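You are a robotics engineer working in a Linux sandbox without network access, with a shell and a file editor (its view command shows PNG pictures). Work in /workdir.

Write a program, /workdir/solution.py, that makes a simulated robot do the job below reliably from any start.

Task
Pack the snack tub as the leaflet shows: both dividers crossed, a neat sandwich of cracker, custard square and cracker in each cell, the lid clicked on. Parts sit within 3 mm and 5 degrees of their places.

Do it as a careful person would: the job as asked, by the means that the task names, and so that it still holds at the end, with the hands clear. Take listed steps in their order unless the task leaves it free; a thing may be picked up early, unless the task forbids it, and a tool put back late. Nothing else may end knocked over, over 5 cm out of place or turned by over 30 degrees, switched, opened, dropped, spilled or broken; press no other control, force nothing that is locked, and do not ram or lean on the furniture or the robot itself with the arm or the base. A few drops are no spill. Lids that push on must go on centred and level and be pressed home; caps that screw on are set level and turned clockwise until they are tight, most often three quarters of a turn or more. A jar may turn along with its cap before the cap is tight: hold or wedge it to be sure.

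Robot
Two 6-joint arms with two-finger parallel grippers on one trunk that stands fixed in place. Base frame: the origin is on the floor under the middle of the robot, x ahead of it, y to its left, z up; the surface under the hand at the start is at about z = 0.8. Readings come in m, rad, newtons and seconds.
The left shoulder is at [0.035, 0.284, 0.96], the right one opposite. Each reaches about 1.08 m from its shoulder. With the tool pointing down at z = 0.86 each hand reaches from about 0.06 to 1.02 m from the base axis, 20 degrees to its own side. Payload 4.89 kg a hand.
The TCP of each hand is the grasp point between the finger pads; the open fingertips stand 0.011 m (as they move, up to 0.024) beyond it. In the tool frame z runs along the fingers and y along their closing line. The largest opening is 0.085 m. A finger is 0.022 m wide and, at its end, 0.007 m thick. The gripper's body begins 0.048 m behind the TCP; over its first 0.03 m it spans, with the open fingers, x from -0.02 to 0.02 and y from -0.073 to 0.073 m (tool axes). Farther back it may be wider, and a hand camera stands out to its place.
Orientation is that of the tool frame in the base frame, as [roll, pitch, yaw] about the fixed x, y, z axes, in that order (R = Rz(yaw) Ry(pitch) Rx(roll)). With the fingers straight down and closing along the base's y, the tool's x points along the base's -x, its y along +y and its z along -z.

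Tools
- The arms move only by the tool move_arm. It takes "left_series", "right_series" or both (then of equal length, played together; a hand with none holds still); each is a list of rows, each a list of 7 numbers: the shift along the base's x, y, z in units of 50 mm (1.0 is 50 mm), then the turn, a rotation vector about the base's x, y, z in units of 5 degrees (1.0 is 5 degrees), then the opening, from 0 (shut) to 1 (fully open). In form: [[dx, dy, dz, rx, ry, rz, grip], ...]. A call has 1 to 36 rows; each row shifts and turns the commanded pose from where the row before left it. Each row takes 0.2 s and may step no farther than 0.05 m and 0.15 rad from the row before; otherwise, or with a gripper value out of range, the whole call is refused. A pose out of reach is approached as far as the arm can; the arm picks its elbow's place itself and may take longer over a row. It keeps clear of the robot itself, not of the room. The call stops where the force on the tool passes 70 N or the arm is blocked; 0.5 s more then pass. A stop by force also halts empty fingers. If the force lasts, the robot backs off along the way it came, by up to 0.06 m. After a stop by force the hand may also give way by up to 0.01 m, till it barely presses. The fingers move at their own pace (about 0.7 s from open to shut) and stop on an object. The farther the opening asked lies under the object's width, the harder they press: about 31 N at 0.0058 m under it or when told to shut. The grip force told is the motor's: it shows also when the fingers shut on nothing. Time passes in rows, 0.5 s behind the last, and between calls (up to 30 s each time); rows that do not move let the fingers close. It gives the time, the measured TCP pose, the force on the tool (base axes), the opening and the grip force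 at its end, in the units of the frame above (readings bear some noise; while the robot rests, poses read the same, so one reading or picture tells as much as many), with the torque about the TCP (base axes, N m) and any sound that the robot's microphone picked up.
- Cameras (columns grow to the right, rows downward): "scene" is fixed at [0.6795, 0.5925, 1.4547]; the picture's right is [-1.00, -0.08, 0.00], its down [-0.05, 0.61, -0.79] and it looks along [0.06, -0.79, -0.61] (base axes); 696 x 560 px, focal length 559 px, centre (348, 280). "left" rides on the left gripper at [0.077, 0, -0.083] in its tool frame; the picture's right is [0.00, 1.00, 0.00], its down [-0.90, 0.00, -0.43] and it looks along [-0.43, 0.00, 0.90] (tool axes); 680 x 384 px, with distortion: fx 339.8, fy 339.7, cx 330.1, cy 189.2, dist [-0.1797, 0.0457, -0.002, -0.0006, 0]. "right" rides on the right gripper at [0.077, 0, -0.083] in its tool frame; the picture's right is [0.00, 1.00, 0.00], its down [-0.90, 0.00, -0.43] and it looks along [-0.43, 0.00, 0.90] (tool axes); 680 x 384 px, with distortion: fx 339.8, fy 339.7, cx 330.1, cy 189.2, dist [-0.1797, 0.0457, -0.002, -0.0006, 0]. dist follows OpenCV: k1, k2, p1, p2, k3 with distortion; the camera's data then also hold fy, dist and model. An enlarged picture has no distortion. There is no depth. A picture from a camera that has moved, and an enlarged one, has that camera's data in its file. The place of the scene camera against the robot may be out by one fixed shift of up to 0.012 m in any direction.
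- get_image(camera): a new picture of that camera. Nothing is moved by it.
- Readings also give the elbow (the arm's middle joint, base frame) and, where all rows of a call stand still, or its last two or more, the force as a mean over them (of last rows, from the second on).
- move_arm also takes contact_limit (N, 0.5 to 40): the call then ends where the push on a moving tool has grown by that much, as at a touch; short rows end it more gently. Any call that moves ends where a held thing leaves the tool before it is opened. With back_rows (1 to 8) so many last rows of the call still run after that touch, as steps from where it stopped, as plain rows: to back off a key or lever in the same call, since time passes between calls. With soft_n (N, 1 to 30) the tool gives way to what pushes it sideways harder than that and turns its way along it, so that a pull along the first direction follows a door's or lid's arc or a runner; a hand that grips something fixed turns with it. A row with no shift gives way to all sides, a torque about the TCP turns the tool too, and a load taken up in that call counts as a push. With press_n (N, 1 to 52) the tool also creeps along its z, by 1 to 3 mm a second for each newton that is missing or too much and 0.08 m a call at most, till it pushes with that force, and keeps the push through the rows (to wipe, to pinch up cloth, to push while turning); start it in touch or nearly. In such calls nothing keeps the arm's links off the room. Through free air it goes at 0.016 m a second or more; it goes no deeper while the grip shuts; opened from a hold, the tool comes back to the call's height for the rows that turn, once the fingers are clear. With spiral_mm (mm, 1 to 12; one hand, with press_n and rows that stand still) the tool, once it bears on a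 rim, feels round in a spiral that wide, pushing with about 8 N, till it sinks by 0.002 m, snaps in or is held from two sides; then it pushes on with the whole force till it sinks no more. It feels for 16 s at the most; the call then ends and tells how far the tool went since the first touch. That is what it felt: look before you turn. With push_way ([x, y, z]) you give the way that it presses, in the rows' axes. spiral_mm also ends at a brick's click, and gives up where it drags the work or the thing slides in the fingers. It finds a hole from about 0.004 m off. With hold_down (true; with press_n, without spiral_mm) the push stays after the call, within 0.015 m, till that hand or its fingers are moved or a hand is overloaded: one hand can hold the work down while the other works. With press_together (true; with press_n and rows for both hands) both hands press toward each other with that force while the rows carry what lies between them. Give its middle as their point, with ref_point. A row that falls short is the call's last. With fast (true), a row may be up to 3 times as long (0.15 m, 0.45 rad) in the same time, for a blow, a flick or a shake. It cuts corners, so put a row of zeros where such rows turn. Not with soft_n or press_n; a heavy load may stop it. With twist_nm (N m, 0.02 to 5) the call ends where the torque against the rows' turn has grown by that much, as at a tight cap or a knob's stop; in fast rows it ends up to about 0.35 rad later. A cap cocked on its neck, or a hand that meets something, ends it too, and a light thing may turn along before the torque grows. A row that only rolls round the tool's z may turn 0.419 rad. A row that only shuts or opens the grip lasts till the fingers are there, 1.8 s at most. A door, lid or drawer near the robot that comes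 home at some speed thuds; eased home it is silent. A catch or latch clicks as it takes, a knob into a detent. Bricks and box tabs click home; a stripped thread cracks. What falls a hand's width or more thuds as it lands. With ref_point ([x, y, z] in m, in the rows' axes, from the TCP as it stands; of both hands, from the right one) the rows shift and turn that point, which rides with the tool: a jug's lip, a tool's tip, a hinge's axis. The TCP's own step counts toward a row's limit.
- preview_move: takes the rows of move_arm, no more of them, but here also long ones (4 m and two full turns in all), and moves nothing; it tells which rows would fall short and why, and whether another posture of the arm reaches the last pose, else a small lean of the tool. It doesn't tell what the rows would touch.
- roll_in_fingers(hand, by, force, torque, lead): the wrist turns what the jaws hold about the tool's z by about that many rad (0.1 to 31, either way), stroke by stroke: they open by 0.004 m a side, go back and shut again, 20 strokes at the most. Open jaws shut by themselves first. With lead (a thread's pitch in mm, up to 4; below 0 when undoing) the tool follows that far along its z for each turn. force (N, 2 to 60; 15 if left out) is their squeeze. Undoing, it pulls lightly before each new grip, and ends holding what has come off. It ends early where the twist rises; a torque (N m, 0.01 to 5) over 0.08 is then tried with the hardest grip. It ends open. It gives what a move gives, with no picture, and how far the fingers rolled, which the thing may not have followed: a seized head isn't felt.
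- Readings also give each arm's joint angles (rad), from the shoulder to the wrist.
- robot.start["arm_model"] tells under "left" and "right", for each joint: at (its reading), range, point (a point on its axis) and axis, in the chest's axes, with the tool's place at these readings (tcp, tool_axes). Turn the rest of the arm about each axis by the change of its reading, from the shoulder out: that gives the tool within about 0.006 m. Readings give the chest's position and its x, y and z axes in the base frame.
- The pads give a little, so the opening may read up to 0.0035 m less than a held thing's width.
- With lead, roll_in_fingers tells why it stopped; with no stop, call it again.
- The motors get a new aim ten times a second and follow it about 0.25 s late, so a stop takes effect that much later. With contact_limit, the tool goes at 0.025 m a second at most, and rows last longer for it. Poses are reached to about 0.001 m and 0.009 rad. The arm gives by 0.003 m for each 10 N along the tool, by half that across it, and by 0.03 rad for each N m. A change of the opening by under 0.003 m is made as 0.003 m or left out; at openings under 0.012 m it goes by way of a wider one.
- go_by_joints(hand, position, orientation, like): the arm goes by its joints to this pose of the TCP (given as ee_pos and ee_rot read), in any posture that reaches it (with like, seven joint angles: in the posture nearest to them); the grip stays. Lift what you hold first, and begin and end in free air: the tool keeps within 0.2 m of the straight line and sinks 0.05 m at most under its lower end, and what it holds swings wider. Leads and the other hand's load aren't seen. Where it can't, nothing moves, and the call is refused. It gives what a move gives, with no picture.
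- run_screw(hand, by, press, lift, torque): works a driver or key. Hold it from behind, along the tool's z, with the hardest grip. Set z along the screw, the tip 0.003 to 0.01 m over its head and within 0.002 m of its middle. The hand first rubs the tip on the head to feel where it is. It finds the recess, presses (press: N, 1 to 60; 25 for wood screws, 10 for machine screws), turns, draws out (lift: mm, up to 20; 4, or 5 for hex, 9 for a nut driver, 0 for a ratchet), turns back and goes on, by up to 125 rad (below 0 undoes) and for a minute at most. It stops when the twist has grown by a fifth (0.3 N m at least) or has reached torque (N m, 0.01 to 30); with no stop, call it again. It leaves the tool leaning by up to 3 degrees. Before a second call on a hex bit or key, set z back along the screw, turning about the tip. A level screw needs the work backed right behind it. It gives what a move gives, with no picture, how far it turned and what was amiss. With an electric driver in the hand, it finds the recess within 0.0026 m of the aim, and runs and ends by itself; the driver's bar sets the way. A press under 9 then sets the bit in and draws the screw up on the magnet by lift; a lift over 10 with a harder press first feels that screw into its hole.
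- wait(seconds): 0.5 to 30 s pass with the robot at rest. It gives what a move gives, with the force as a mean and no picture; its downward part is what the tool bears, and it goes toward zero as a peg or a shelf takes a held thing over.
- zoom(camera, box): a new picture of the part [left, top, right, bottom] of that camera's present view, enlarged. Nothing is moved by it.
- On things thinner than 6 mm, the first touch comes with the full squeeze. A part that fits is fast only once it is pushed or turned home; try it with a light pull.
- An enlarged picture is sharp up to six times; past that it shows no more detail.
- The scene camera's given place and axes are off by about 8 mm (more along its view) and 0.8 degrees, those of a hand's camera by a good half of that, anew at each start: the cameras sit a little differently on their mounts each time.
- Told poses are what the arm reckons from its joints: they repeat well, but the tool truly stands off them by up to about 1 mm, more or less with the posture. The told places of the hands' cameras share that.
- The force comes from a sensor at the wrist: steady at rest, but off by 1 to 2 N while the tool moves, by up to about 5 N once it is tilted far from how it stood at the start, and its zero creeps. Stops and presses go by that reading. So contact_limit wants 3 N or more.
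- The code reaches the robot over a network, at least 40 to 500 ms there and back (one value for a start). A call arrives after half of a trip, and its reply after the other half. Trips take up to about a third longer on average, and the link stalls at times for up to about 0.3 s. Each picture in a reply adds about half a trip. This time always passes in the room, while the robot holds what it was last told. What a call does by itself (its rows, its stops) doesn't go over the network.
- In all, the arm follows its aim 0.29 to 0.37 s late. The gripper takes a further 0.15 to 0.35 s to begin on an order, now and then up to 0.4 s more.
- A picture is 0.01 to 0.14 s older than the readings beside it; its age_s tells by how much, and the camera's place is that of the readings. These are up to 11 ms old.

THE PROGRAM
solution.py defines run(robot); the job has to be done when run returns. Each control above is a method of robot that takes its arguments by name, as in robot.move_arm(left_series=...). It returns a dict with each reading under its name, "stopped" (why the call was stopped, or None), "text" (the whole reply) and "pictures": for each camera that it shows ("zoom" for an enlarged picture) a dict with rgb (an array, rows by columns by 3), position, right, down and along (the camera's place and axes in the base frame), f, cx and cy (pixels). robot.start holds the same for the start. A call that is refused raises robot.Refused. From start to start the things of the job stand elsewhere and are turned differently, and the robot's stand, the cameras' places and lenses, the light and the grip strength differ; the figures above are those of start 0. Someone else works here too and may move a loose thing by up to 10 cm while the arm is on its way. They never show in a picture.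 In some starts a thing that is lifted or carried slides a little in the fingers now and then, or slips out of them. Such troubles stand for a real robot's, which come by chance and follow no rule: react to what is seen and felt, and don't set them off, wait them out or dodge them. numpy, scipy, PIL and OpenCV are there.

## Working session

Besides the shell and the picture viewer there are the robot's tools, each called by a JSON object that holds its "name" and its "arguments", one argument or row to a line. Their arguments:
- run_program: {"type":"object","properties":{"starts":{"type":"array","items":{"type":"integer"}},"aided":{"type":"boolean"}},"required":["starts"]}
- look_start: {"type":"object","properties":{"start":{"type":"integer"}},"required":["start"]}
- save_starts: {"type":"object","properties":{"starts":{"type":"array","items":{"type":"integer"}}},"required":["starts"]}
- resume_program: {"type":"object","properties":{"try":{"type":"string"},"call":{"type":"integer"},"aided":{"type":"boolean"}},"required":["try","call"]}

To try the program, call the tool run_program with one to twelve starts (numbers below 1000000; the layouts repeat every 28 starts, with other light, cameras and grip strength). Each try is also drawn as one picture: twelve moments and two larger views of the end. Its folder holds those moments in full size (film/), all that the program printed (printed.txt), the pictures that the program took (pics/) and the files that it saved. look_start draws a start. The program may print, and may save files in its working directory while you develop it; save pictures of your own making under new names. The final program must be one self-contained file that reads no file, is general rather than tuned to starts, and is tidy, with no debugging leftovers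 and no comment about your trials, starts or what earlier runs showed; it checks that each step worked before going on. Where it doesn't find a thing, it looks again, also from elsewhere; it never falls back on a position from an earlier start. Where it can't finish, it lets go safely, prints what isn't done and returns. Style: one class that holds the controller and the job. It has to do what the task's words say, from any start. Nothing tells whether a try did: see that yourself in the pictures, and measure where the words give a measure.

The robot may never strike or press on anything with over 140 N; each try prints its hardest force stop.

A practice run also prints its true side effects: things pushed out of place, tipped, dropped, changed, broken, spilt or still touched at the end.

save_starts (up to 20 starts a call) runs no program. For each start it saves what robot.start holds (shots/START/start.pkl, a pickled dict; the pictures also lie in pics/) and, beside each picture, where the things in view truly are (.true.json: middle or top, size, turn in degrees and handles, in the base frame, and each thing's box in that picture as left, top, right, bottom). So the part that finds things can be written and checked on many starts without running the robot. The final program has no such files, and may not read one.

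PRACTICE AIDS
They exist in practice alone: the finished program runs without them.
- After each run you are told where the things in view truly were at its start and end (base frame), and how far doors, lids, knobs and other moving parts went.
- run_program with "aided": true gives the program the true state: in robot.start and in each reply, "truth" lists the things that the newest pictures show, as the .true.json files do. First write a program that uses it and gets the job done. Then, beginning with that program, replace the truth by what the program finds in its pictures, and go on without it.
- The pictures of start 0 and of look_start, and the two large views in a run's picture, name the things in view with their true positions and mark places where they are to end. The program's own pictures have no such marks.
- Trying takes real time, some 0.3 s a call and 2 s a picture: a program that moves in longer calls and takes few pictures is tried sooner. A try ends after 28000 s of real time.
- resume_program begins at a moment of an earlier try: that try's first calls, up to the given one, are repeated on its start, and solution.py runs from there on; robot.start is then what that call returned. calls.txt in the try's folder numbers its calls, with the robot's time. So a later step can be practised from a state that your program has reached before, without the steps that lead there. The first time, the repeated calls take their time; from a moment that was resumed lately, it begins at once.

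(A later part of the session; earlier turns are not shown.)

```bash
cd /workdir; sed -n 1,420p src/e_job.py
```

```text
# ---------------------------------------------------------------- the robot

PACKER, HELPER = "right", "left"
PARTS = (TUB, LID, CRACKER, CUSTARD, LONG, SHORT)
BENCH = (np.array([0.45, -0.80]), np.array([1.08, 0.45]))
PARKED = {"right": (0.46, -0.50, 1.08), "left": (0.46, 0.50, 1.08)}
OVERVIEW = {"right": [(0.62, -0.10, 0), (0.82, -0.12, 12), (0.82, -0.45, 12), (0.60, -0.45, 0)],
            "left": [(0.62, 0.15, 0), (0.82, 0.15, 12)]}
CALIBRATION_VIEWS = [(0, -25, 0.20, 0), (0, 0, 0.24, 0), (80, -10, 0.22, 0), (40, -15, 0.30, 15),
                     (0, 15, 0.30, 0), (-40, -15, 0.30, -15), (-80, -10, 0.22, 0)]
VIEW_PAIRS = [(80, -15), (70, -8), (50, 0), (25, 0), (25, 10), (25, 20)]
IN_HAND = {False: (np.array([0.003, 1e-6, 1e-6, 1e-6, 1e-6, 1e-6]), np.array([0.01, 1e-6, 0.003, 1e-6, 0.05, 1e-6]), (0.008, 0)),
           True: (np.array([0.002, 0.003, 1e-6, 1e-6, 1e-6, 0.02]), np.array([0.002, 0.01, 0.003, 0.1, 1e-6, 0.02]), (0, 0.008))}
TRAVEL_Z = 0.885


class SnackPacker:
    """The arms' controller and the packing job.

    All poses are kept as the hand cameras see them. A LookupError means that a thing is not
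    where or as it was thought to be and is answered by looking again; a RuntimeError ends the job.
    """

    def __init__(self, robot):
        self.robot, self.reply = robot, robot.start
        self.hands = {name: SimpleNamespace(aim=self.told_pose(name), error=np.zeros(6), opening=MAX_OPENING,
                                            seat=None, rise=0.0, white=np.ones(3, np.float32), load=None)
                      for name in ARM_BASE}
        self.known = {kind.name: [] for kind in PARTS}
        self.fixtures = []
        self.tub_views = []
        self.packed = []

    # ------------------------------------------------------------ moving

    def told_pose(self, hand):
        rotation = Rotation.from_euler("xyz", self.reply[hand + "_ee_rot"]).as_matrix()
        return pose_of(self.reply[hand + "_ee_pos"], rotation)

    def tool(self, hand):
        """Where the tool stands: its aim and the error that the last picture showed."""
        arm = self.hands[hand]
        return pose_of(arm.aim[:3, 3] + arm.error[:3], small_move(arm.error)[:3, :3] @ arm.aim[:3, :3])

    def play(self, hand, rows, **options):
        """Plays rows of shifts and turns; True if they ran to their end."""
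        arm = self.hands[hand]
        for first in range(0, len(rows), 36):
            batch = np.array(rows[first:first + 36])
            series = np.column_stack([batch[:, :3] / 0.05, np.degrees(batch[:, 3:]) / 5,
                                      np.full(len(batch), arm.opening / MAX_OPENING)])
            self.reply = self.robot.move_arm(**{hand + "_series": series.tolist()}, **options)
            if self.reply["stopped"]:
                arm.aim = self.told_pose(hand)
                return False
            for row in batch:
                arm.aim = pose_of(arm.aim[:3, 3] + row[:3], small_move(row)[:3, :3] @ arm.aim[:3, :3])
        return True

    def glide(self, hand, *poses, step=0.04, **options):
        """Runs the tool along straight lines through the poses; True if it arrived."""
        rows, at = [], self.tool(hand)
        for goal in poses:
            start = at
            spin = Rotation.from_matrix(goal[:3, :3] @ start[:3, :3].T).as_rotvec()
            shift = goal[:3, 3] - start[:3, 3]
            count = int(np.ceil(max(np.linalg.norm(shift) / step, np.linalg.norm(spin) / min(0.13, 5 * step), 1e-6)))
            for share in np.linspace(0, 1, count + 1)[1:]:
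                rotation = Rotation.from_rotvec(share * spin).as_matrix() @ start[:3, :3]
                next_pose = drawn_in(hand, pose_of(start[:3, 3] + share * shift, rotation))
                rows.append([*(next_pose[:3, 3] - at[:3, 3]), *(spin / count)])
                at = next_pose
        return self.play(hand, rows + [np.zeros(6)], **options)

    def move(self, hand, *poses, **options):
        if not self.glide(hand, *poses, **options):
            raise LookupError("the arm was stopped: " + str(self.reply["stopped"]))

    def travel(self, hand, goal, height=TRAVEL_Z, **options):
        """Goes up, over and down; wide turns are made nearer to the robot and never through its back."""
        start = self.tool(hand)
        if gap(start, goal) < 0.01 and abs(tool_yaw(goal) - tool_yaw(start)) < 10:
            return self.move(hand, goal, **options)
        way = [shifted(pose, UP * max(height - pose[2, 3], 0.0)) for pose in (start, goal)]
        swing = tool_yaw(goal) - tool_yaw(start)
        if abs(swing) > 100:
            way.insert(1, pose_of((way[0][:3, 3] + way[1][:3, 3]) / 2 - [0.05, 0, 0], turn("z", swing / 2) @ start[:3, :3]))
        return self.move(hand, *way, goal, **options)

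    def set_opening(self, hand, opening):
        """Moves the fingers alone and gives the opening that they came to."""
        self.hands[hand].opening = opening
        for _ in range(3):
            if self.play(hand, [np.zeros(6)]):
                break
        return self.reply[hand + "_gripper_width"]

    def park(self, hand):
        self.travel(hand, pose_of(PARKED[hand], tool_rotation(0)), 1.05)

    def take_turn(self, hand):
        """Clears the other arm out of this one's way."""
        other = HELPER if hand == PACKER else PACKER
        if np.linalg.norm(self.tool(other)[:3, 3] - PARKED[other]) > 0.02:
            self.park(other)

    # ------------------------------------------------------------ seeing

    def look(self, hand):
        """A new view from the hand. It also renews the tool's error and the pose of what it holds."""
        arm = self.hands[hand]
        picture = self.robot.get_image(camera=hand)["pictures"][hand]
        view = make_view(picture, np.eye(4) if arm.seat is None else arm.seat, arm.rise)
        view.rgb /= arm.white
        tool = view.told @ inverse(CAMERA)
        spin = Rotation.from_matrix(tool[:3, :3] @ arm.aim[:3, :3].T).as_rotvec()
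        arm.error = np.concatenate([tool[:3, 3] - arm.aim[:3, 3], spin])
        hide_fingers(view, tool, self.reply[hand + "_gripper_width"], 16 if arm.seat is None else 5)
        if arm.load:
            self.measure_load(view, tool, arm.load)
        return view

    def measure_load(self, view, tool, load):
        """Fits the held part: first as the pads must have set it, then as it may have slid."""
        kind, pose = load.kind, tool @ load.pose
        if kind.thin or kind is TUB:
            fit = fit_pose([view], kind, pose, np.array([1e-6, 0.002, 1e-6, 1e-6, 1e-6, 0.02]))
            pose = fit.pose if fit.support > 0.8 else pose
        else:
            firm, loose, along = IN_HAND[kind is LID]
            fit = fit_pose([view], on_any_ground(kind), pose, firm)
            slid = fit_pose([view], on_any_ground(kind), pose, loose, along)
            if slid.strength > 1.5 * fit.strength + 0.05 or np.linalg.norm(fit.pose - pose, axis=0)[3] > 0.0014:
                print("   slid?", kind.name, ((inverse(pose) @ slid.pose)[:3, 3] * 1e3).round(1), round(tilt_of(inverse(pose) @ slid.pose), 1), round(fit.strength, 2), round(slid.strength, 2))
                fit = slid
            pose = fit.pose if fit.strength > 0.2 else pose
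        load.pose = inverse(tool) @ pose
        hide_part(view, kind, pose)

    def look_round(self, hand, target, distance):
        """Two views of a point from opposite sides, as steep as the arm's reach allows."""
        heading = np.degrees(np.arctan2(*(target - ARM_BASE[hand])[1::-1]))
        if not self.hands[hand].load:
            self.hands[hand].opening = MAX_OPENING
        for swing, lean in VIEW_PAIRS:
            poses = [viewpoint(target, np.clip(heading + side * swing, -120, 120), lean, distance) for side in (-1, 1)]
            if all(gap(pose, drawn_in(hand, pose)) < 0.015 for pose in poses):
                break
        views = []
        for pose in sorted(poses, key=lambda pose: abs(tool_yaw(pose) - tool_yaw(self.tool(hand)))):
            self.travel(hand, pose)
            views.append(self.look(hand))
        return views

    def scan(self, hand, count=None):
        self.take_turn(hand)
        views = []
        for x, y, lean in OVERVIEW[hand][:count]:
            self.travel(hand, pose_of([x, y, 1.08], tool_rotation(0, lean)))
            views.append(self.look(hand))
        return views

    def calibrate(self, hand):
        """Finds the camera's white point and seat, and the table's height, from views of the crackers."""
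        arm = self.hands[hand]
        for count in (2, None):
            arm.white = np.ones(3, np.float32)
            views = self.scan(hand, count)
            arm.white = table_colour(views)
            for view in views:
                view.rgb /= arm.white
            crackers = [pose[:3, 3] for _, pose in propose(views, CRACKER, CRACKER.top, *BENCH, least=0.5)]
            if len(crackers) < 4:
                continue
            middle = np.mean(sorted(crackers, key=lambda spot: np.linalg.norm(spot - ARM_BASE[hand]))[:4], 0)
            middle[2] = CRACKER.top
            views = []
            for yaw, lean, distance, roll in CALIBRATION_VIEWS:
                self.travel(hand, viewpoint(middle, yaw, lean, distance, roll))
                views.append(self.look(hand))
            solved = solve_seat(views, middle)
            heights = solved.points[abs(solved.points[:, 2] - CRACKER.top) < 0.006, 2] if solved else []
            if len(heights) > 15:
                arm.seat, arm.rise = solved.seat, CRACKER.top - np.median(heights)
                return
        raise RuntimeError(f"the {hand} camera could not be calibrated")

    def survey(self):
        """Looks over the whole bench and lists what lies on it."""
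        views = self.scan(HELPER) + self.scan(PACKER)
        self.notice(views, TUB, *BENCH)
        for view in views:
            hide_part(view, TUB, self.tub, 4)
        for kind in PARTS[1:]:
            self.known[kind.name] = []
            stands = [at[:2, 3] for at in [at for other, at in self.fixtures if other is STAND] + self.known[LONG.name]]
            if not (kind.thin and stands and self.notice(views, kind, stands[0] - 0.1, stands[0] + 0.1)):
                self.notice(views, kind, *BENCH)
        if not self.fixtures:
            self.find_fixtures(views)

    def find_fixtures(self, views):
        """The board by its colour; the rack and the stand by what they carry."""
        def box_round(kind, points):
            (x, y), size, yaw = cv2.minAreaRect(np.float32(points))
            return kind, flat_pose(x, y, TABLE_Z + kind.size[2] / 2, yaw + 90 * (size[1] > size[0]))

        grid = plane_grid(*BENCH, 0.002, BOARD.top)
        blue = (mosaic(views, [likeness(view, BOARD) for view in views], grid)[0] > 0.6).astype(np.uint8)
        blue = cv2.morphologyEx(blue, cv2.MORPH_OPEN, np.ones((3, 3)))
        count, labels, stats, _ = cv2.connectedComponentsWithStats(cv2.dilate(blue, np.ones((15, 15))))
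        if count > 1:
            largest = labels == 1 + stats[1:, cv2.CC_STAT_AREA].argmax()
            self.fixtures.append(box_round(BOARD, grid[largest & (blue > 0)][:, :2]))
        racked = [pose for pose in self.known[CRACKER.name] if abs(pose[2, 3] - CRACKER.top + 0.003) < 0.007]
        if racked:
            self.fixtures.append(box_round(RACK, np.concatenate([footprint(CRACKER, pose) for pose in racked])))
        dividers = self.known[LONG.name] + self.known[SHORT.name]
        if dividers:
            x, y = np.mean([pose[:2, 3] for pose in dividers], 0)
            self.fixtures.append((STAND, flat_pose(x, y, TABLE_Z + STAND.size[2] / 2, yaw_of(dividers[0]))))

    def notice(self, views, kind, low, high):
        """Renews the list of loose parts of one kind from what the views show of an area."""
        def is_packed(pose):
            places = [self.tub @ place for other, place in self.packed if other is kind]
            return any(gap(pose, at) < 0.015 and pose[2, 3] < at[2, 3] + 0.0025 for at in places)

        def should_show(pose):
            inside = (pose[:2, 3] > low + 0.01).all() and (pose[:2, 3] < high - 0.01).all()
            return inside and any(in_sight(view, kind, pose) > 0.9 for view in views)

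        left = kind.count - sum(other is kind for other, _ in self.packed)
        last = self.tub if kind is TUB and self.known[TUB.name] else None
        found = [pose for pose in detect(views, kind, low, high, last) if kind.period > 90.0 or not is_packed(pose)][:left]
        unseen = [pose for pose in self.known[kind.name]
                  if not should_show(pose) and all(gap(pose, other) > 0.04 for other in found)]
        if found and last is not None:
            found = [min(turns_of(found[0], 180), key=lambda pose: abs(wrap(yaw_of(pose) - yaw_of(last))))]
        self.known[kind.name] = (found + unseen)[:left]
        return found

    def locate(self, hand, kind, guess):
        """Measures the part nearest to a guessed pose from two close views; looks farther if need be."""
        near = 0.19 if kind.size[0] < 0.1 else 0.24
        for distance in (near, near, 0.33, near):
            target = guess[:3, 3]
            views = self.look_round(hand, target, distance)
            if kind.thin:
                for view in views:
                    hide_part(view, TUB, self.tub, 4)
            found = self.notice(views, kind, target[:2] - 0.13, target[:2] + 0.13)
            if found:
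                pose = min(found, key=lambda pose: gap(pose, guess))
                if gap(pose, guess) < 0.03 and distance == near:
                    if kind is TUB:
                        self.tub_views = views
                    return pose, views
                guess = pose
        raise LookupError(f"no {kind.name} is where one was seen")

    @property
    def tub(self):
        if not self.known[TUB.name]:
            raise LookupError("the tub is not in sight")
        return self.known[TUB.name][0]

    def track_tub(self, hand, view):
        """Checks the tub in a view and finds it anew if it was moved. True if it stayed."""
        fit = fit_pose([view], TUB, self.tub, TRACKED)
        if fit.support > 0.6 and gap(fit.pose, self.tub) < 0.0015:
            self.known[TUB.name] = [fit_pose(self.tub_views + [view], TUB, self.tub, LEVEL).pose]
            return True
        self.locate(hand, TUB, self.tub)
        return False

    def obstacles(self, but):
        """All that stands on the table, except what is at the given pose."""
        loose = [(kind, pose) for kind in PARTS for pose in self.known[kind.name] if gap(pose, but) > 0.01]
        return loose + self.fixtures

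    # ------------------------------------------------------------ handling

    def choose_grasp(self, hand, kind, pose, goal):
        """The best grasp that reaches both the part and its goal, with the part's turn for it."""
        obstacles = [(other, at) for other, at in self.obstacles(pose) if gap(at, pose) < 0.3 and other is not TUB]
        if kind is not TUB:
            obstacles += [(other, self.tub @ place) for other, place in WALLS + self.packed[:2]]
        options = []
        for hold in grasps(kind):
            ends = [end for end in turns_of(goal, 180) if reaches(hand, self.hover(kind, end) @ hold.tool)]
            for start in turns_of(pose, kind.period):
                tool = start @ hold.tool
                if not ends or not reaches(hand, shifted(tool, 0.012 * UP)):
                    continue
                swing = min(abs(tool_yaw(end @ hold.tool) - tool_yaw(tool)) for end in ends)
                tight = max(0.006 - finger_clearance(tool, hold.ready, obstacles), 0.0)
                cost = hold.cost + swing / 200 + 1000 * tight
                if kind.thin:
                    cost += 0.6 * (tool[:2, 0] @ (self.tub - pose)[:2, 3] < 0)
                options.append((cost, hold, start))
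        return min(options, key=lambda option: option[0])[1:] if options else None

    def hover(self, kind, goal):
        """Where a part waits over its goal: clear of the rim if that goal is in the tub."""
        if kind is not TUB and flat_gap(kind, goal, TUB, self.tub) < 0:
            return over_rim(kind, goal)
        return shifted(goal, 0.008 * UP)

    def pick(self, hand, kind, pose, views, hold):
        """Takes a measured part, checking on the way down that it is still there."""
        arm = self.hands[hand]
        freedom = LEVEL if kind.thin or kind is TUB else FREE
        arm.opening = hold.ready
        for height in (0.035, 0.006 + kind.size[2] / 2 if kind.period == 90.0 else 0.020):
            care = {} if height > 0.03 else dict(step=0.005, contact_limit=4)
            self.travel(hand, shifted(pose @ hold.tool, height * UP), **care)
            view = self.look(hand)
            if fit_pose([view], kind, pose, TRACKED * [3, 3, 1, 1, 1, 3]).support < 0.55:
                raise LookupError(f"the {kind.name} has moved")
            views = views + [view]
            pose = fit_pose(views, kind, pose, freedom).pose
        tool = pose @ hold.tool
        self.move(hand, shifted(tool, self.tool(hand)[2, 3] * UP - tool[2, 3] * UP))
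        if not self.glide(hand, tool, step=0.003, contact_limit=5) and self.tool(hand)[2, 3] - tool[2, 3] > 0.003:
            raise LookupError(f"the fingers met something on their way to the {kind.name}")
        width = self.set_opening(hand, hold.squeeze)
        if abs(width - hold.width + 0.001) > 0.004:
            raise LookupError(f"the fingers closed to {width * 1000:.0f} mm on the {kind.name}")
        centred = inverse(hold.tool)
        centred[[0, 2], 3] = (inverse(self.tool(hand)) @ pose)[[0, 2], 3]
        arm.load = SimpleNamespace(kind=kind, pose=centred, hold=hold, origin=pose)
        if kind is not TUB:
            self.known[kind.name] = [other for other in self.known[kind.name] if gap(other, pose) > 0.02]
        self.move(hand, shifted(self.tool(hand), (0.006 if kind is TUB else 0.014) * UP), step=0.005)
        self.look(hand)

    def tool_for(self, hand, goal):
        """The tool pose that sets the held part at the goal, or at its half turn if that is handier."""
        load, yaw = self.hands[hand].load, tool_yaw(self.tool(hand))
        tools = [end @ inverse(load.pose) for end in turns_of(goal, 180)]
        rise = self.hover(load.kind, goal)[:3, 3] - goal[:3, 3]

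        def cost(tool):
            excess = max(span(hand, tool[:3, 3] + rise, tool[:3, :3]) - LONGEST_SPAN, 0.0)
            return abs(tool_yaw(tool) - yaw) + 1e5 * excess + 1e4 * (abs(tool_yaw(tool)) > WIDEST_YAW + 5)

        return min(tools, key=cost)

    def carry(self, hand, goal):
        """Brings the held part over its goal, no higher than what is in its way asks."""
        load = self.hands[hand].load
        kind, start = load.kind, self.tool(hand) @ load.pose
        tool = self.tool_for(hand, goal)
        swing = tool_yaw(tool) - tool_yaw(self.tool(hand))
        way = [flat_pose(*(start[:3, 3] + share * (goal - start)[:3, 3]), yaw_of(start) + share * swing)
               for share in np.linspace(0, 1, 12)]
        tops = [at[2, 3] + (0.022 if other is LID else other.size[2] / 2 + 0.003 * (other is CUSTARD))
                for other, at in self.obstacles(start)
                if any(flat_gap(kind, pose, other, at) < (0.004 if kind is TUB else 0.03) for pose in way)]
        height = max(tops + [TABLE_Z]) + (0.006 if kind is TUB else 0.02 if kind.thin else 0.012) + self.tool(hand)[2, 3] - underside(kind, start)
        self.travel(hand, shifted(tool, self.hover(kind, goal)[:3, 3] - goal[:3, 3]), height, step=0.025)

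    def line_up(self, hand, place, tolerance):
        """Holds the part over its place in the tub till a view shows the two in line."""
        load = self.hands[hand].load
        corners = box_corners(-load.kind.size / 2, load.kind.size / 2)
        self.carry(hand, self.tub @ place)
        for attempt in range(8):
            view = self.look(hand)
            if not self.track_tub(hand, view):
                self.carry(hand, self.tub @ place)
                continue
            if load.kind.thin:
                load.pose = load.pose @ pose_of([end_offset(view, load.kind, self.tool(hand) @ load.pose), 0, 0])
            goal = self.tub @ place
            tool = shifted(self.tool_for(hand, goal), (self.hover(load.kind, goal) - goal)[:3, 3])
            miss = abs(apply(tool @ load.pose, corners) - apply(self.tool(hand) @ load.pose, corners))[:, :2].max()
            if miss < tolerance * (1 + attempt / 4):
                return
            self.move(hand, tool, step=0.005)
        raise LookupError(f"the {load.kind.name} doesn't come into line with the tub")

    def push(self, hand, *rows):
        """Plays the rows, rests, and gives the mean upward force on the tool."""
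        if not self.play(hand, [*rows] + [np.zeros(6)] * 4):
            raise LookupError("the arm was stopped: " + str(self.reply["stopped"]))
        return self.reply[hand + "_mean force"][2]

    def sink(self, hand, depth, force, step=0.0006):
        """Feels its way down step by step; True if it met the force within that depth."""
        pushes = [self.push(hand)]
        count = max(int(np.ceil(depth / step)), 1)
        for _ in range(count):
            pushes.append(self.push(hand, np.array([0, 0, -depth / count, 0, 0, 0])))
            if pushes[-1] - np.median(pushes[-8:-1]) > force:
                return True
        return False

    def rub(self, hand, reach):
        """Rubs a caught part to and fro, along and across, so that it may slip on."""
        axes = turn("z", tool_yaw(self.tool(hand))).T[:2]
        count = int(np.ceil(reach / 0.0003))
        self.push(hand, *[np.array([*(way * axis * reach / count), 0, 0, 0])
                          for axis in axes for way in (1, -1, -1, 1) for _ in range(count)])

    def work_in(self, hand, place, seated):
        """Lowers the held part to its place, rubbing it free where it catches; True if it got that low."""
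        reach, last = 0.0, np.inf
        while reach < 0.003:
            self.sink(hand, self.height_over(hand, place) + 0.004, 1.0)
            height = self.height_over(hand, place)
            print("  caught at", round(height, 4))
            if height < seated:
                return True
            reach = 0.001 if last - height > 0.002 else reach + 0.0007
            last = height
            self.rub(hand, reach)
```

```bash
cd /workdir; sed -n 420,640p src/e_job.py; cat tools/build.sh tools/devtail.py tools/dbg.py tools/ed.py
```

```text
            self.rub(hand, reach)
        return False

    def release(self, hand):
        """Lets go and lifts the fingers straight out."""
        arm = self.hands[hand]
        opening, arm.load = arm.load.hold.release, None
        self.set_opening(hand, opening)
        tool = self.tool(hand)
        self.move(hand, shifted(tool, 0.012 * UP), step=0.004)
        self.move(hand, shifted(tool, max(TRAVEL_Z - tool[2, 3], 0.03) * UP), step=0.012)

    def set_down(self, hand, goal):
        """Puts the held part on the table or the rack."""
        kind = self.hands[hand].load.kind
        self.carry(hand, goal)
        self.look(hand)
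        self.glide(hand, self.tool_for(hand, goal), step=0.002, contact_limit=4)
        self.release(hand)
        self.known[kind.name] = [goal] + self.known[kind.name][:kind.count - 1]

    # ------------------------------------------------------------ the job

    def better_spot(self, tub):
        """A free spot, and a grasp to get the tub there, where the arm reaches its cells with less effort."""
        obstacles = self.obstacles(tub)
        ground = cv2.convexHull(np.float32(np.concatenate([footprint(kind, pose) for kind, pose in obstacles + [(TUB, tub)]])))
        shifts = plane_grid((-0.2, -0.2), (0.2, 0.2), 0.005, 0.0).reshape(-1, 3)
        spots = []
        for angle in range(-90, 90, 5):
            turned = tub @ flat_pose(0, 0, 0, angle)
            costs = packing_effort(PACKER, turned, shifts) + 0.7 + 8 * np.linalg.norm(shifts, axis=1) + abs(angle) / 150
            spots += [(cost, turned, shift) for cost, shift in zip(costs, shifts) if np.isfinite(cost)]
        staying = packing_effort(PACKER, tub, np.zeros((1, 3)))[0]
        for cost, turned, shift in sorted(spots, key=lambda spot: spot[0]):
            if cost > staying:
                return None
            goal = shifted(turned, shift)
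            if all(cv2.pointPolygonTest(ground, tuple(corner), True) > -0.01 for corner in footprint(TUB, goal)) \
                    and all(flat_gap(TUB, goal, kind, pose) > (0.016 if kind is CUSTARD else 0.008)
                            for kind, pose in obstacles if gap(goal, pose) < 0.13 + kind.size[0]):
                choice = self.choose_grasp(PACKER, TUB, tub, goal)
                if choice:
                    return goal, choice
        if not np.isfinite(staying):
            raise RuntimeError("the tub can't be brought within reach")
        return None

    def make_tub_reachable(self):
        """Shifts and turns the tub, if need be, so that the arm gets to all its cells."""
        tub, views = self.locate(PACKER, TUB, self.tub)
        spot = self.better_spot(tub)
        if spot:
            goal, (hold, start) = spot
            self.pick(PACKER, TUB, start, views, hold)
            self.set_down(PACKER, goal)
            self.locate(PACKER, TUB, goal)

    def hand_across(self, kind, guess):
        """The helping arm moves a part that is out of the packing arm's reach onto the rack."""
        self.take_turn(HELPER)
        pose, views = self.locate(HELPER, kind, guess)
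        others = [(other, at) for other, at in self.obstacles(pose) if other is not RACK]
        for rack in [at for other, at in self.fixtures if other is RACK]:
            rack = max(turns_of(rack, 180), key=lambda at: at[1, 0])
            height = (RACK.size[2] + kind.size[2]) / 2
            if kind is LID:
                spots = [flat_pose(along, 0, height, 0) for along in (0.0, -0.03, 0.03, -0.06, 0.06)]
            else:
                spots = [flat_pose(x, y, height, 90) for x in (-0.045, -0.135, 0.045) for y in (0.035, -0.035)]
            for goal in [rack @ spot for spot in spots]:
                if all(flat_gap(kind, goal, other, at) > 0.004 for other, at in others):
                    choice = self.choose_grasp(HELPER, kind, pose, goal)
                    if choice:
                        self.pick(HELPER, kind, choice[1], views, choice[0])
                        self.set_down(HELPER, goal)
                        return
        raise RuntimeError(f"the {kind.name} is out of reach")

    def fetch(self, kind, place):
        """Takes a part of this kind with a hand that can bring it to its place, and names that hand."""
        for _ in range(4):
            if not self.known[kind.name]:
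                raise LookupError(f"no {kind.name} is in sight")
            guess = min(self.known[kind.name], key=lambda pose: (flat_gap(kind, pose, TUB, self.tub) > 0,
                                                                 np.linalg.norm(pose[:3, 3] - ARM_BASE[PACKER])))
            hand = next((hand for hand in ARM_BASE if self.choose_grasp(hand, kind, guess, self.tub @ place)), None)
            if hand is None:
                self.hand_across(kind, guess)
                continue
            self.take_turn(hand)
            if hand == HELPER:
                self.locate(hand, TUB, self.tub)
            pose, views = self.locate(hand, kind, guess)
            choice = self.choose_grasp(hand, kind, pose, self.tub @ place)
            if choice:
                self.pick(hand, kind, choice[1], views, choice[0])
                return hand
        raise LookupError(f"the {kind.name} stays out of reach")

    def height_over(self, hand, place):
        return (self.tool(hand) @ self.hands[hand].load.pose - self.tub @ place)[2, 3]

    def insert_divider(self, hand, kind, place):
        self.line_up(hand, place, 0.0004)
        if not self.work_in(hand, place, 0.004):
            raise LookupError(f"the {kind.name} doesn't go in")
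        self.release(hand)

    def lay_food(self, hand, kind, place):
        """Lowers the part to its place, but no deeper than the fingers' links clear the rim."""
        self.line_up(hand, place, 0.0006)
        end = max(RIM_Z - FINGER_DEPTH - underside(kind, self.tub @ place), 0.0)
        self.move(hand, shifted(self.tool(hand), (0.006 - self.height_over(hand, place)) * UP), step=0.002, contact_limit=4)
        print("   touch", self.sink(hand, 0.006 - end, 1.2), round(self.height_over(hand, place), 4))
        self.release(hand)

    def close_lid(self, hand, kind, place):
        """Nests the lid on the rim, presses it home and tries it with a light pull."""
        goal = self.tub @ place
        self.carry(hand, goal)
        for _ in range(2):
            self.look(hand)
            self.move(hand, shifted(self.tool_for(hand, goal), 0.015 * UP), step=0.005)
        bare = self.push(hand)
        if not self.work_in(hand, place, 0.005) or self.height_over(hand, place) < -0.002:
            raise LookupError("the lid doesn't nest on the tub")
        nested = self.tool(hand)
        for _ in range(20):
            force = self.push(hand, np.array([0, 0, -0.002, 0, 0, 0])) - bare
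            if "snap" in str(self.reply.get("heard")) or force > 45:
                break
        print("   pressed", force, self.reply.get("heard"))
        self.move(hand, shifted(nested, 0.002 * UP), step=0.003)
        weight = bare - self.push(hand)
        print("   weight", weight)
        self.move(hand, shifted(nested, -0.002 * UP), step=0.001)
        if weight < 1.0:
            raise LookupError("the lid hasn't clicked on")
        self.release(hand)

    def sits_right(self, kind, place):
        """Looks into the tub: True if the part is at its place. Else any that lies there is listed as loose."""
        if kind is LID:
            return True
        before = self.tub
        self.take_turn(PACKER)
        tub, views = self.locate(PACKER, TUB, self.tub)
        goal = tub @ place
        if kind.thin:
            fit = fit_pose(views, kind, goal, np.array([1e-6, 0.005, 0.003, 1e-6, 0.03, 0.05]))
            found = [fit.pose] if fit.support > 0.6 else []
        else:
            for view in views:
                for divider, at in self.packed[:2]:
                    hide_part(view, divider, tub @ at, 1)
            found = self.notice(views, kind, tub[:2, 3] - 0.12, tub[:2, 3] + 0.12)
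        for pose in found:
            off = inverse(goal) @ pose
            if gap(pose, goal) < 0.02:
                print(kind.name, place[:2, 3], "off", (off[:3, 3] * 1e3).round(1), round(wrap(yaw_of(off), kind.period), 1),
                      round(tilt_of(off), 1), "tub moved", ((inverse(before) @ self.tub)[:2, 3] * 1e3).round(1))
            if gap(pose, goal) < 0.0022 and -0.0045 < (pose - goal)[2, 3] < 0.0025 and abs(wrap(yaw_of(off), kind.period)) < 3.5:
                self.known[kind.name] = [other for other in self.known[kind.name] if other is not pose]
                return True
        return False

    def holds(self, hand):
        return self.reply[hand + "_gripper_force"] > 0.7 and self.reply[hand + "_gripper_width"] > 0.001

    def empty_hands(self):
        """Puts back what a hand still holds and lifts both hands clear."""
        for hand, arm in self.hands.items():
            if arm.load and self.holds(hand):
                self.move(hand, shifted(self.tool(hand), max(TRAVEL_Z + 0.015 - self.tool(hand)[2, 3], 0) * UP), step=0.004)
                self.set_down(hand, arm.load.origin)
            else:
                arm.load = None
                self.set_opening(hand, min(self.reply[hand + "_gripper_width"] + 0.005, MAX_OPENING))
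                self.move(hand, shifted(self.tool(hand), max(TRAVEL_Z - self.tool(hand)[2, 3], 0) * UP), step=0.008)

    def pack(self, kind, place):
        """One step of the leaflet, tried again till the part is seen to sit right."""
        put = self.insert_divider if kind.thin else self.close_lid if kind is LID else self.lay_food
        troubled = False
        for _ in range(6):
            try:
                if troubled:
                    self.empty_hands()
                    self.survey()
                    troubled = False
                    if self.sits_right(kind, place):
                        return
                put(self.fetch(kind, place), kind, place)
                if self.sits_right(kind, place):
                    return
            except LookupError as trouble:
                print(f"Looking again: {trouble}.")
                troubled = True
        raise RuntimeError(f"the {kind.name} could not be put in its place")

    def run(self):
        for hand in (PACKER, HELPER):
            self.calibrate(hand)
        self.survey()
        self.make_tub_reachable()
        for kind, place in STEPS:
            self.pack(kind, place)
            self.packed.append((kind, place))
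        self.park(PACKER)


def run(robot):
    SnackPacker(robot).run()
#!/bin/bash
# build.sh [final|dev] [experiment.py]
cd /workdir
cat src/[a-e]_*.py > /tmp/sol.py
[ "$1" != final ] && cat tools/devtail.py $2 >> /tmp/sol.py
python3 -c "exec(open('/tmp/sol.py').read())" && cp /tmp/sol.py solution.py && wc -l solution.py


# ---- development harness ----
import pickle as _pk, traceback as _tb, time as _time
_LOG = []
_print0, _OUT = print, []
def print(*a, **k):
    line = ' '.join(map(str, a)); _OUT.append('%d %s' % (len(_LOG) - 1, line))
    if line[:1].isupper() or line.startswith('  File') or globals().get('LOUD'): _print0(len(_LOG) - 1, line.replace('the commanded pose is now the measured one', '')[:150])
class _Recorder:
    def __init__(self, robot):
        self._r, self.start, self.Refused = robot, robot.start, robot.Refused
        _LOG.append(dict(call='start', args={}, reply=robot.start, notes=[]))
    def __getattr__(self, name):
        fn = getattr(self._r, name)
        def call(**kw):
            reply = fn(**kw)
            import sys
            f, st = sys._getframe(1), []
            while f:
                if 'self' in f.f_locals and f.f_code.co_name not in ('call', 'play', 'glide', 'wrapped'): st.append(f.f_code.co_name)
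                f = f.f_back
            _LOG.append(dict(call=name, args=kw, reply=reply, stack=st[::-1], notes=[]))
            return reply
        return call
_fit0, _view0 = fit_pose, make_view
def make_view(*a, **k):
    v = _view0(*a, **k); v.index = len(_LOG) - 1; return v
def fit_pose(views, kind, pose, freedom, shift=0.0, swing=0.0):
    import sys
    r = _fit0(views, kind, pose, freedom, shift, swing)
    if _LOG: _LOG[-1]['notes'].append(dict(by=sys._getframe(1).f_code.co_name, kind=kind.name, views=[v.index for v in views], prior=pose, freedom=freedom, shift=shift, swing=swing, pose=r.pose, support=r.support, seen=r.seen, strength=r.strength, growth=r.growth))
    return r
_look0 = SnackPacker.look
def _look(self, hand):
    n = len(_LOG); arm = self.hands[hand]
    try: return _look0(self, hand)
    finally:
        if len(_LOG) > n: _LOG[n]['state'] = dict(seat=arm.seat, rise=arm.rise, white=arm.white, width=self.reply[hand + '_gripper_width'], load=None if not arm.load else (arm.load.kind.name, arm.load.pose, arm.load.hold.tool), error=arm.error.copy(), known={k: list(v) for k, v in self.known.items()}, fixtures=[(k.name, p) for k, p in self.fixtures])
SnackPacker.look = _look
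_run0 = run
def run(robot):
    try:
        (globals().get('experiment') or _run0)(_Recorder(robot))
    except Exception:
        _print0(*[l for l in _tb.format_exc().splitlines() if l.startswith("  File") or not l.startswith(" ")][-3:], sep="\n")
    finally:
        open('out.txt', 'w').write('\n'.join(_OUT) + '\n')
        with open('log.pkl', 'wb') as f: _pk.dump(_LOG, f)
"""dbg.py run [list a b | show i j k ...]"""
import sys; sys.path.insert(0,'/workdir/tools')
from data import *
exec(libs('a','b','c','d')); G=globals()
KINDS={k.name:k for k in (TUB,LID,CRACKER,CUSTARD,LONG,SHORT)}
TN={'tub':'snack tub','lid':'snack tub lid','cracker':'plain cracker'}
def getview(L,i):
    e=L[i]; st=e['state']; h=e['args']['camera']
    v=make_view(e['reply']['pictures'][h],np.eye(4) if st['seat'] is None else st['seat'],st['rise']); v.rgb/=st['white']
    v.tool=v.told@inverse(CAMERA); hide_fingers(v,v.tool,st['width'],5); v.index=i; return v
def truth_err(L,i,kind,pose):
    T=[t for t in (L[i]['reply'].get('truth') or []) if t['name']==TN.get(kind,kind)]
    if not T: return ''
    t=min(T,key=lambda t:np.linalg.norm(np.array(t['centre'])-pose[:3,3])); c=np.array(t['centre'])
    if kind=='lid': c[2]-=0.008
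    return 'err %s y%.0f t%.0f/%.0f'%(((pose[:3,3]-c)*1e3).round(1),wrap(yaw_of(pose)-t['yaw'],KINDS[kind].period),tilt_of(pose),t['tilt'])
def listing(L,a,b,moves=True):
    for i in range(a,min(b,len(L))):
        e=L[i]; r=e['reply']
        if e['call']=='move_arm':
            h='right' if 'right_series' in e['args'] else 'left'
            if moves or r['stopped']: print(i,'/'.join(e['stack'][-3:]),len(e['args'][h+'_series']),np.array(r[h+'_ee_pos']),'F',r[h+'_wrist_force'],'w %.1f %.1fN'%(r[h+'_gripper_width']*1e3,r[h+'_gripper_force']),(r['stopped'] or '')[:70])
        elif e['call']=='get_image':
            print(i,'IMG','/'.join(e['stack'][-3:-1]))
            for n in e['notes']:
                if n['by']!='detect' or len(e['notes'])<5: print('     ',n['by'],n['kind'],'sup %.2f str %.2f seen %.2f g%.1f'%(n['support'],n.get('strength',0),n['seen'],n.get('growth',0)*1e3),n['pose'][:3,3],'%.2f'%yaw_of(n['pose']),truth_err(L,i,n['kind'],n['pose']))
def show(L,ids,out='a.png',cols=2,scale=1):
    ims=[]
    for i in ids:
        v=getview(L,i); fits=[(KINDS[n['kind']],n['pose']) for e in L[i:i+2] for n in e['notes'] if i in n['views']]
        ims.append(draw(G,v,fits))
    sheet(ims,out,cols,scale,ids)
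def moved(L,thr=0.0025):
    last={}
    for i,e in enumerate(L):
        for t in (e['reply'].get('truth') or []):
            c=np.array(t['centre']); l=last.setdefault(t['name'],[])
            if l and min(np.linalg.norm(c-o) for o in l[-8:])>thr and not e.get('state',{}).get('load',None): print(i,'/'.join(e.get('stack',[])[-4:-2]),t['name'],c,t['yaw'],t['tilt'])
            if not l or min(np.linalg.norm(c-o) for o in l)>thr: l.append(c)
if __name__=='__main__':
    L=load(sys.argv[1]); n=[int(x) for x in sys.argv[3:]]
    if sys.argv[2]=='list': listing(L,*n)
    elif sys.argv[2]=='fits': listing(L,*n,moves=False)
    elif sys.argv[2]=='moved': moved(L)
    else: show(L,n)
class F:
    def __init__(s,p): s.p='/workdir/src/'+p; s.s=open(s.p).read()
    def rep(s,a,b):
        assert s.s.count(a)==1,(s.s.count(a),a); s.s=s.s.replace(a,b); return s
    def swap(s,start,end,new):
        assert s.s.count(start)==1,(s.s.count(start),start)
        a=s.s.index(start); b=s.s.index(end,a) if end else len(s.s); s.s=s.s[:a]+new+s.s[b:]; return s
    def save(s): open(s.p,'w').write(s.s)
```

```bash
cd /workdir; cat tools/fl.py tools/ev.py tools/slides.py tools/x_lid.py; ls runs/019_start10; cat runs/019_start10/out.txt | head -60
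```

```text
from dbg import *
L=load(sys.argv[1]); a,b=int(sys.argv[2]),int(sys.argv[3]); st=int(sys.argv[4]) if len(sys.argv)>4 else 1
for i in range(a,b):
    e=L[i]; r=e['reply']
    if e['call']=='move_arm' and ((i-a)%st==0 or 'rub' in e['stack']):
        h='left' if 'left_series' in e['args'] else 'right'
        if h+'_mean force' not in r: continue
        R=Rotation.from_euler('xyz',r[h+'_ee_rot']).as_matrix()
        F=np.array(r[h+'_wrist_force'])@R; Tq=np.array(r[h+'_torque'])@R
        T=[t for t in r.get('truth') or [] if t['name']=='snack tub']; D=[t for t in r.get('truth') or [] if 'divider' in t['name']]
        d=min(D,key=lambda t:np.linalg.norm(np.array(t['centre'])-r[h+'_ee_pos'])) if D else None
        print(i,e['stack'][-2][:4],'z%.1f'%(r[h+'_ee_pos'][2]*1e3),'mFz %.1f'%r[h+'_mean force'][2],'F',F.round(1),'Ty* %.2f Tx* %.2f Tz %.2f'%(Tq[1]+0.15*F[0],Tq[0]-0.15*F[1],Tq[2]),'tilt',d and d['tilt'],T[0]['centre'][:2] if T else '')
"""events of a run: stops, sounds, and the first call of each survey"""
from dbg import *
L=load(sys.argv[1]); prev=''
for i,e in enumerate(L):
    r=e['reply']; st=e.get('stack',[])
    if r.get('stopped') or r.get('heard'):
        h='left' if 'left_series' in e['args'] else 'right'
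        print(i,'/'.join(st[-4:]),np.array(r[h+'_ee_pos']),'w %.1f'%(r[h+'_gripper_width']*1e3),(r['stopped'] or '')[:75],r.get('heard') or '')
    tag=st[2] if len(st)>2 and st[1]=='pack' else ''
    if tag!=prev and tag in('empty_hands','survey'): print(i,tag)
    prev=tag
"""changes of the true in-hand pose of carried parts"""
from dbg import *
for run in sys.argv[1:]:
    L=load(run); kind=None; out=[]; carries=0
    for i,e in enumerate(L):
        r=e['reply']; st=e.get('stack',[])
        if st[-2:]==['pick','set_opening'] and not kind:
            nxt=[x for x in L[i:i+4] if x['call']=='get_image' and x['state']['load']]
            if nxt: kind,hand,last=nxt[0]['state']['load'][0],nxt[0]['args']['camera'],None; carries+=1
        if kind and ('release' in st or 'survey' in st or ('empty_hands' in st and 'set_opening' in st)): kind=None
        if not kind or 'left_ee_pos' not in r: continue
        tool=pose_of(r[hand+'_ee_pos'],Rotation.from_euler('xyz',r[hand+'_ee_rot']).as_matrix())
        T=[t for t in r.get('truth') or [] if t['name']==TN.get(kind,kind)]
        if not T: continue
        t=min(T,key=lambda t:np.linalg.norm(np.array(t['centre'])-tool[:3,3]))
        now=np.array([*(apply(inverse(tool),t['centre'])*1e3),wrap(t['yaw']-tool_yaw(tool),90),t['tilt']])
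        if last is not None:
            d=now-last; d[3]=wrap(d[3],90)
            if (abs(d)>[2.5,2.5,2.5,2.5,2.5]).any() and 'close_lid' not in st: print(run[4:],i,kind[:6],'/'.join(st[-3:]),d.round(0),(r['stopped'] or '')[-75:-50]); last=now
        else: last=now
    print(run,'carries',carries)
def experiment(robot):
    P=SnackPacker(robot)
    for hand in (PACKER, HELPER): P.calibrate(hand)
    P.survey(); P.make_tub_reachable()
    kind,place=STEPS[-1]
    hand=P.fetch(kind,place)
    P.close_lid(hand,kind,place)
    P.look_round(hand,P.tub[:3,3],0.24)
calls.txt
film
film.png
log.pkl
out.txt
pics
printed.txt
solution.py
175   caught at 0.0002
182 long divider [0. 0.] off [ 0.   0.2 -1. ] 0.2 0.0 tub moved [0.1 0. ]
216   caught at 0.0417
251   caught at 0.0221
255   caught at 0.0209
270   caught at 0.0138
273   caught at 0.0132
278   caught at 0.012
283   caught at 0.0114
286 Looking again: the short divider doesn't go in.
309 Looking again: the tub is not in sight.
327 Looking again: the tub is not in sight.
349 Looking again: no short divider is in sight.
367 Looking again: the tub is not in sight.
385 Looking again: the tub is not in sight.
```

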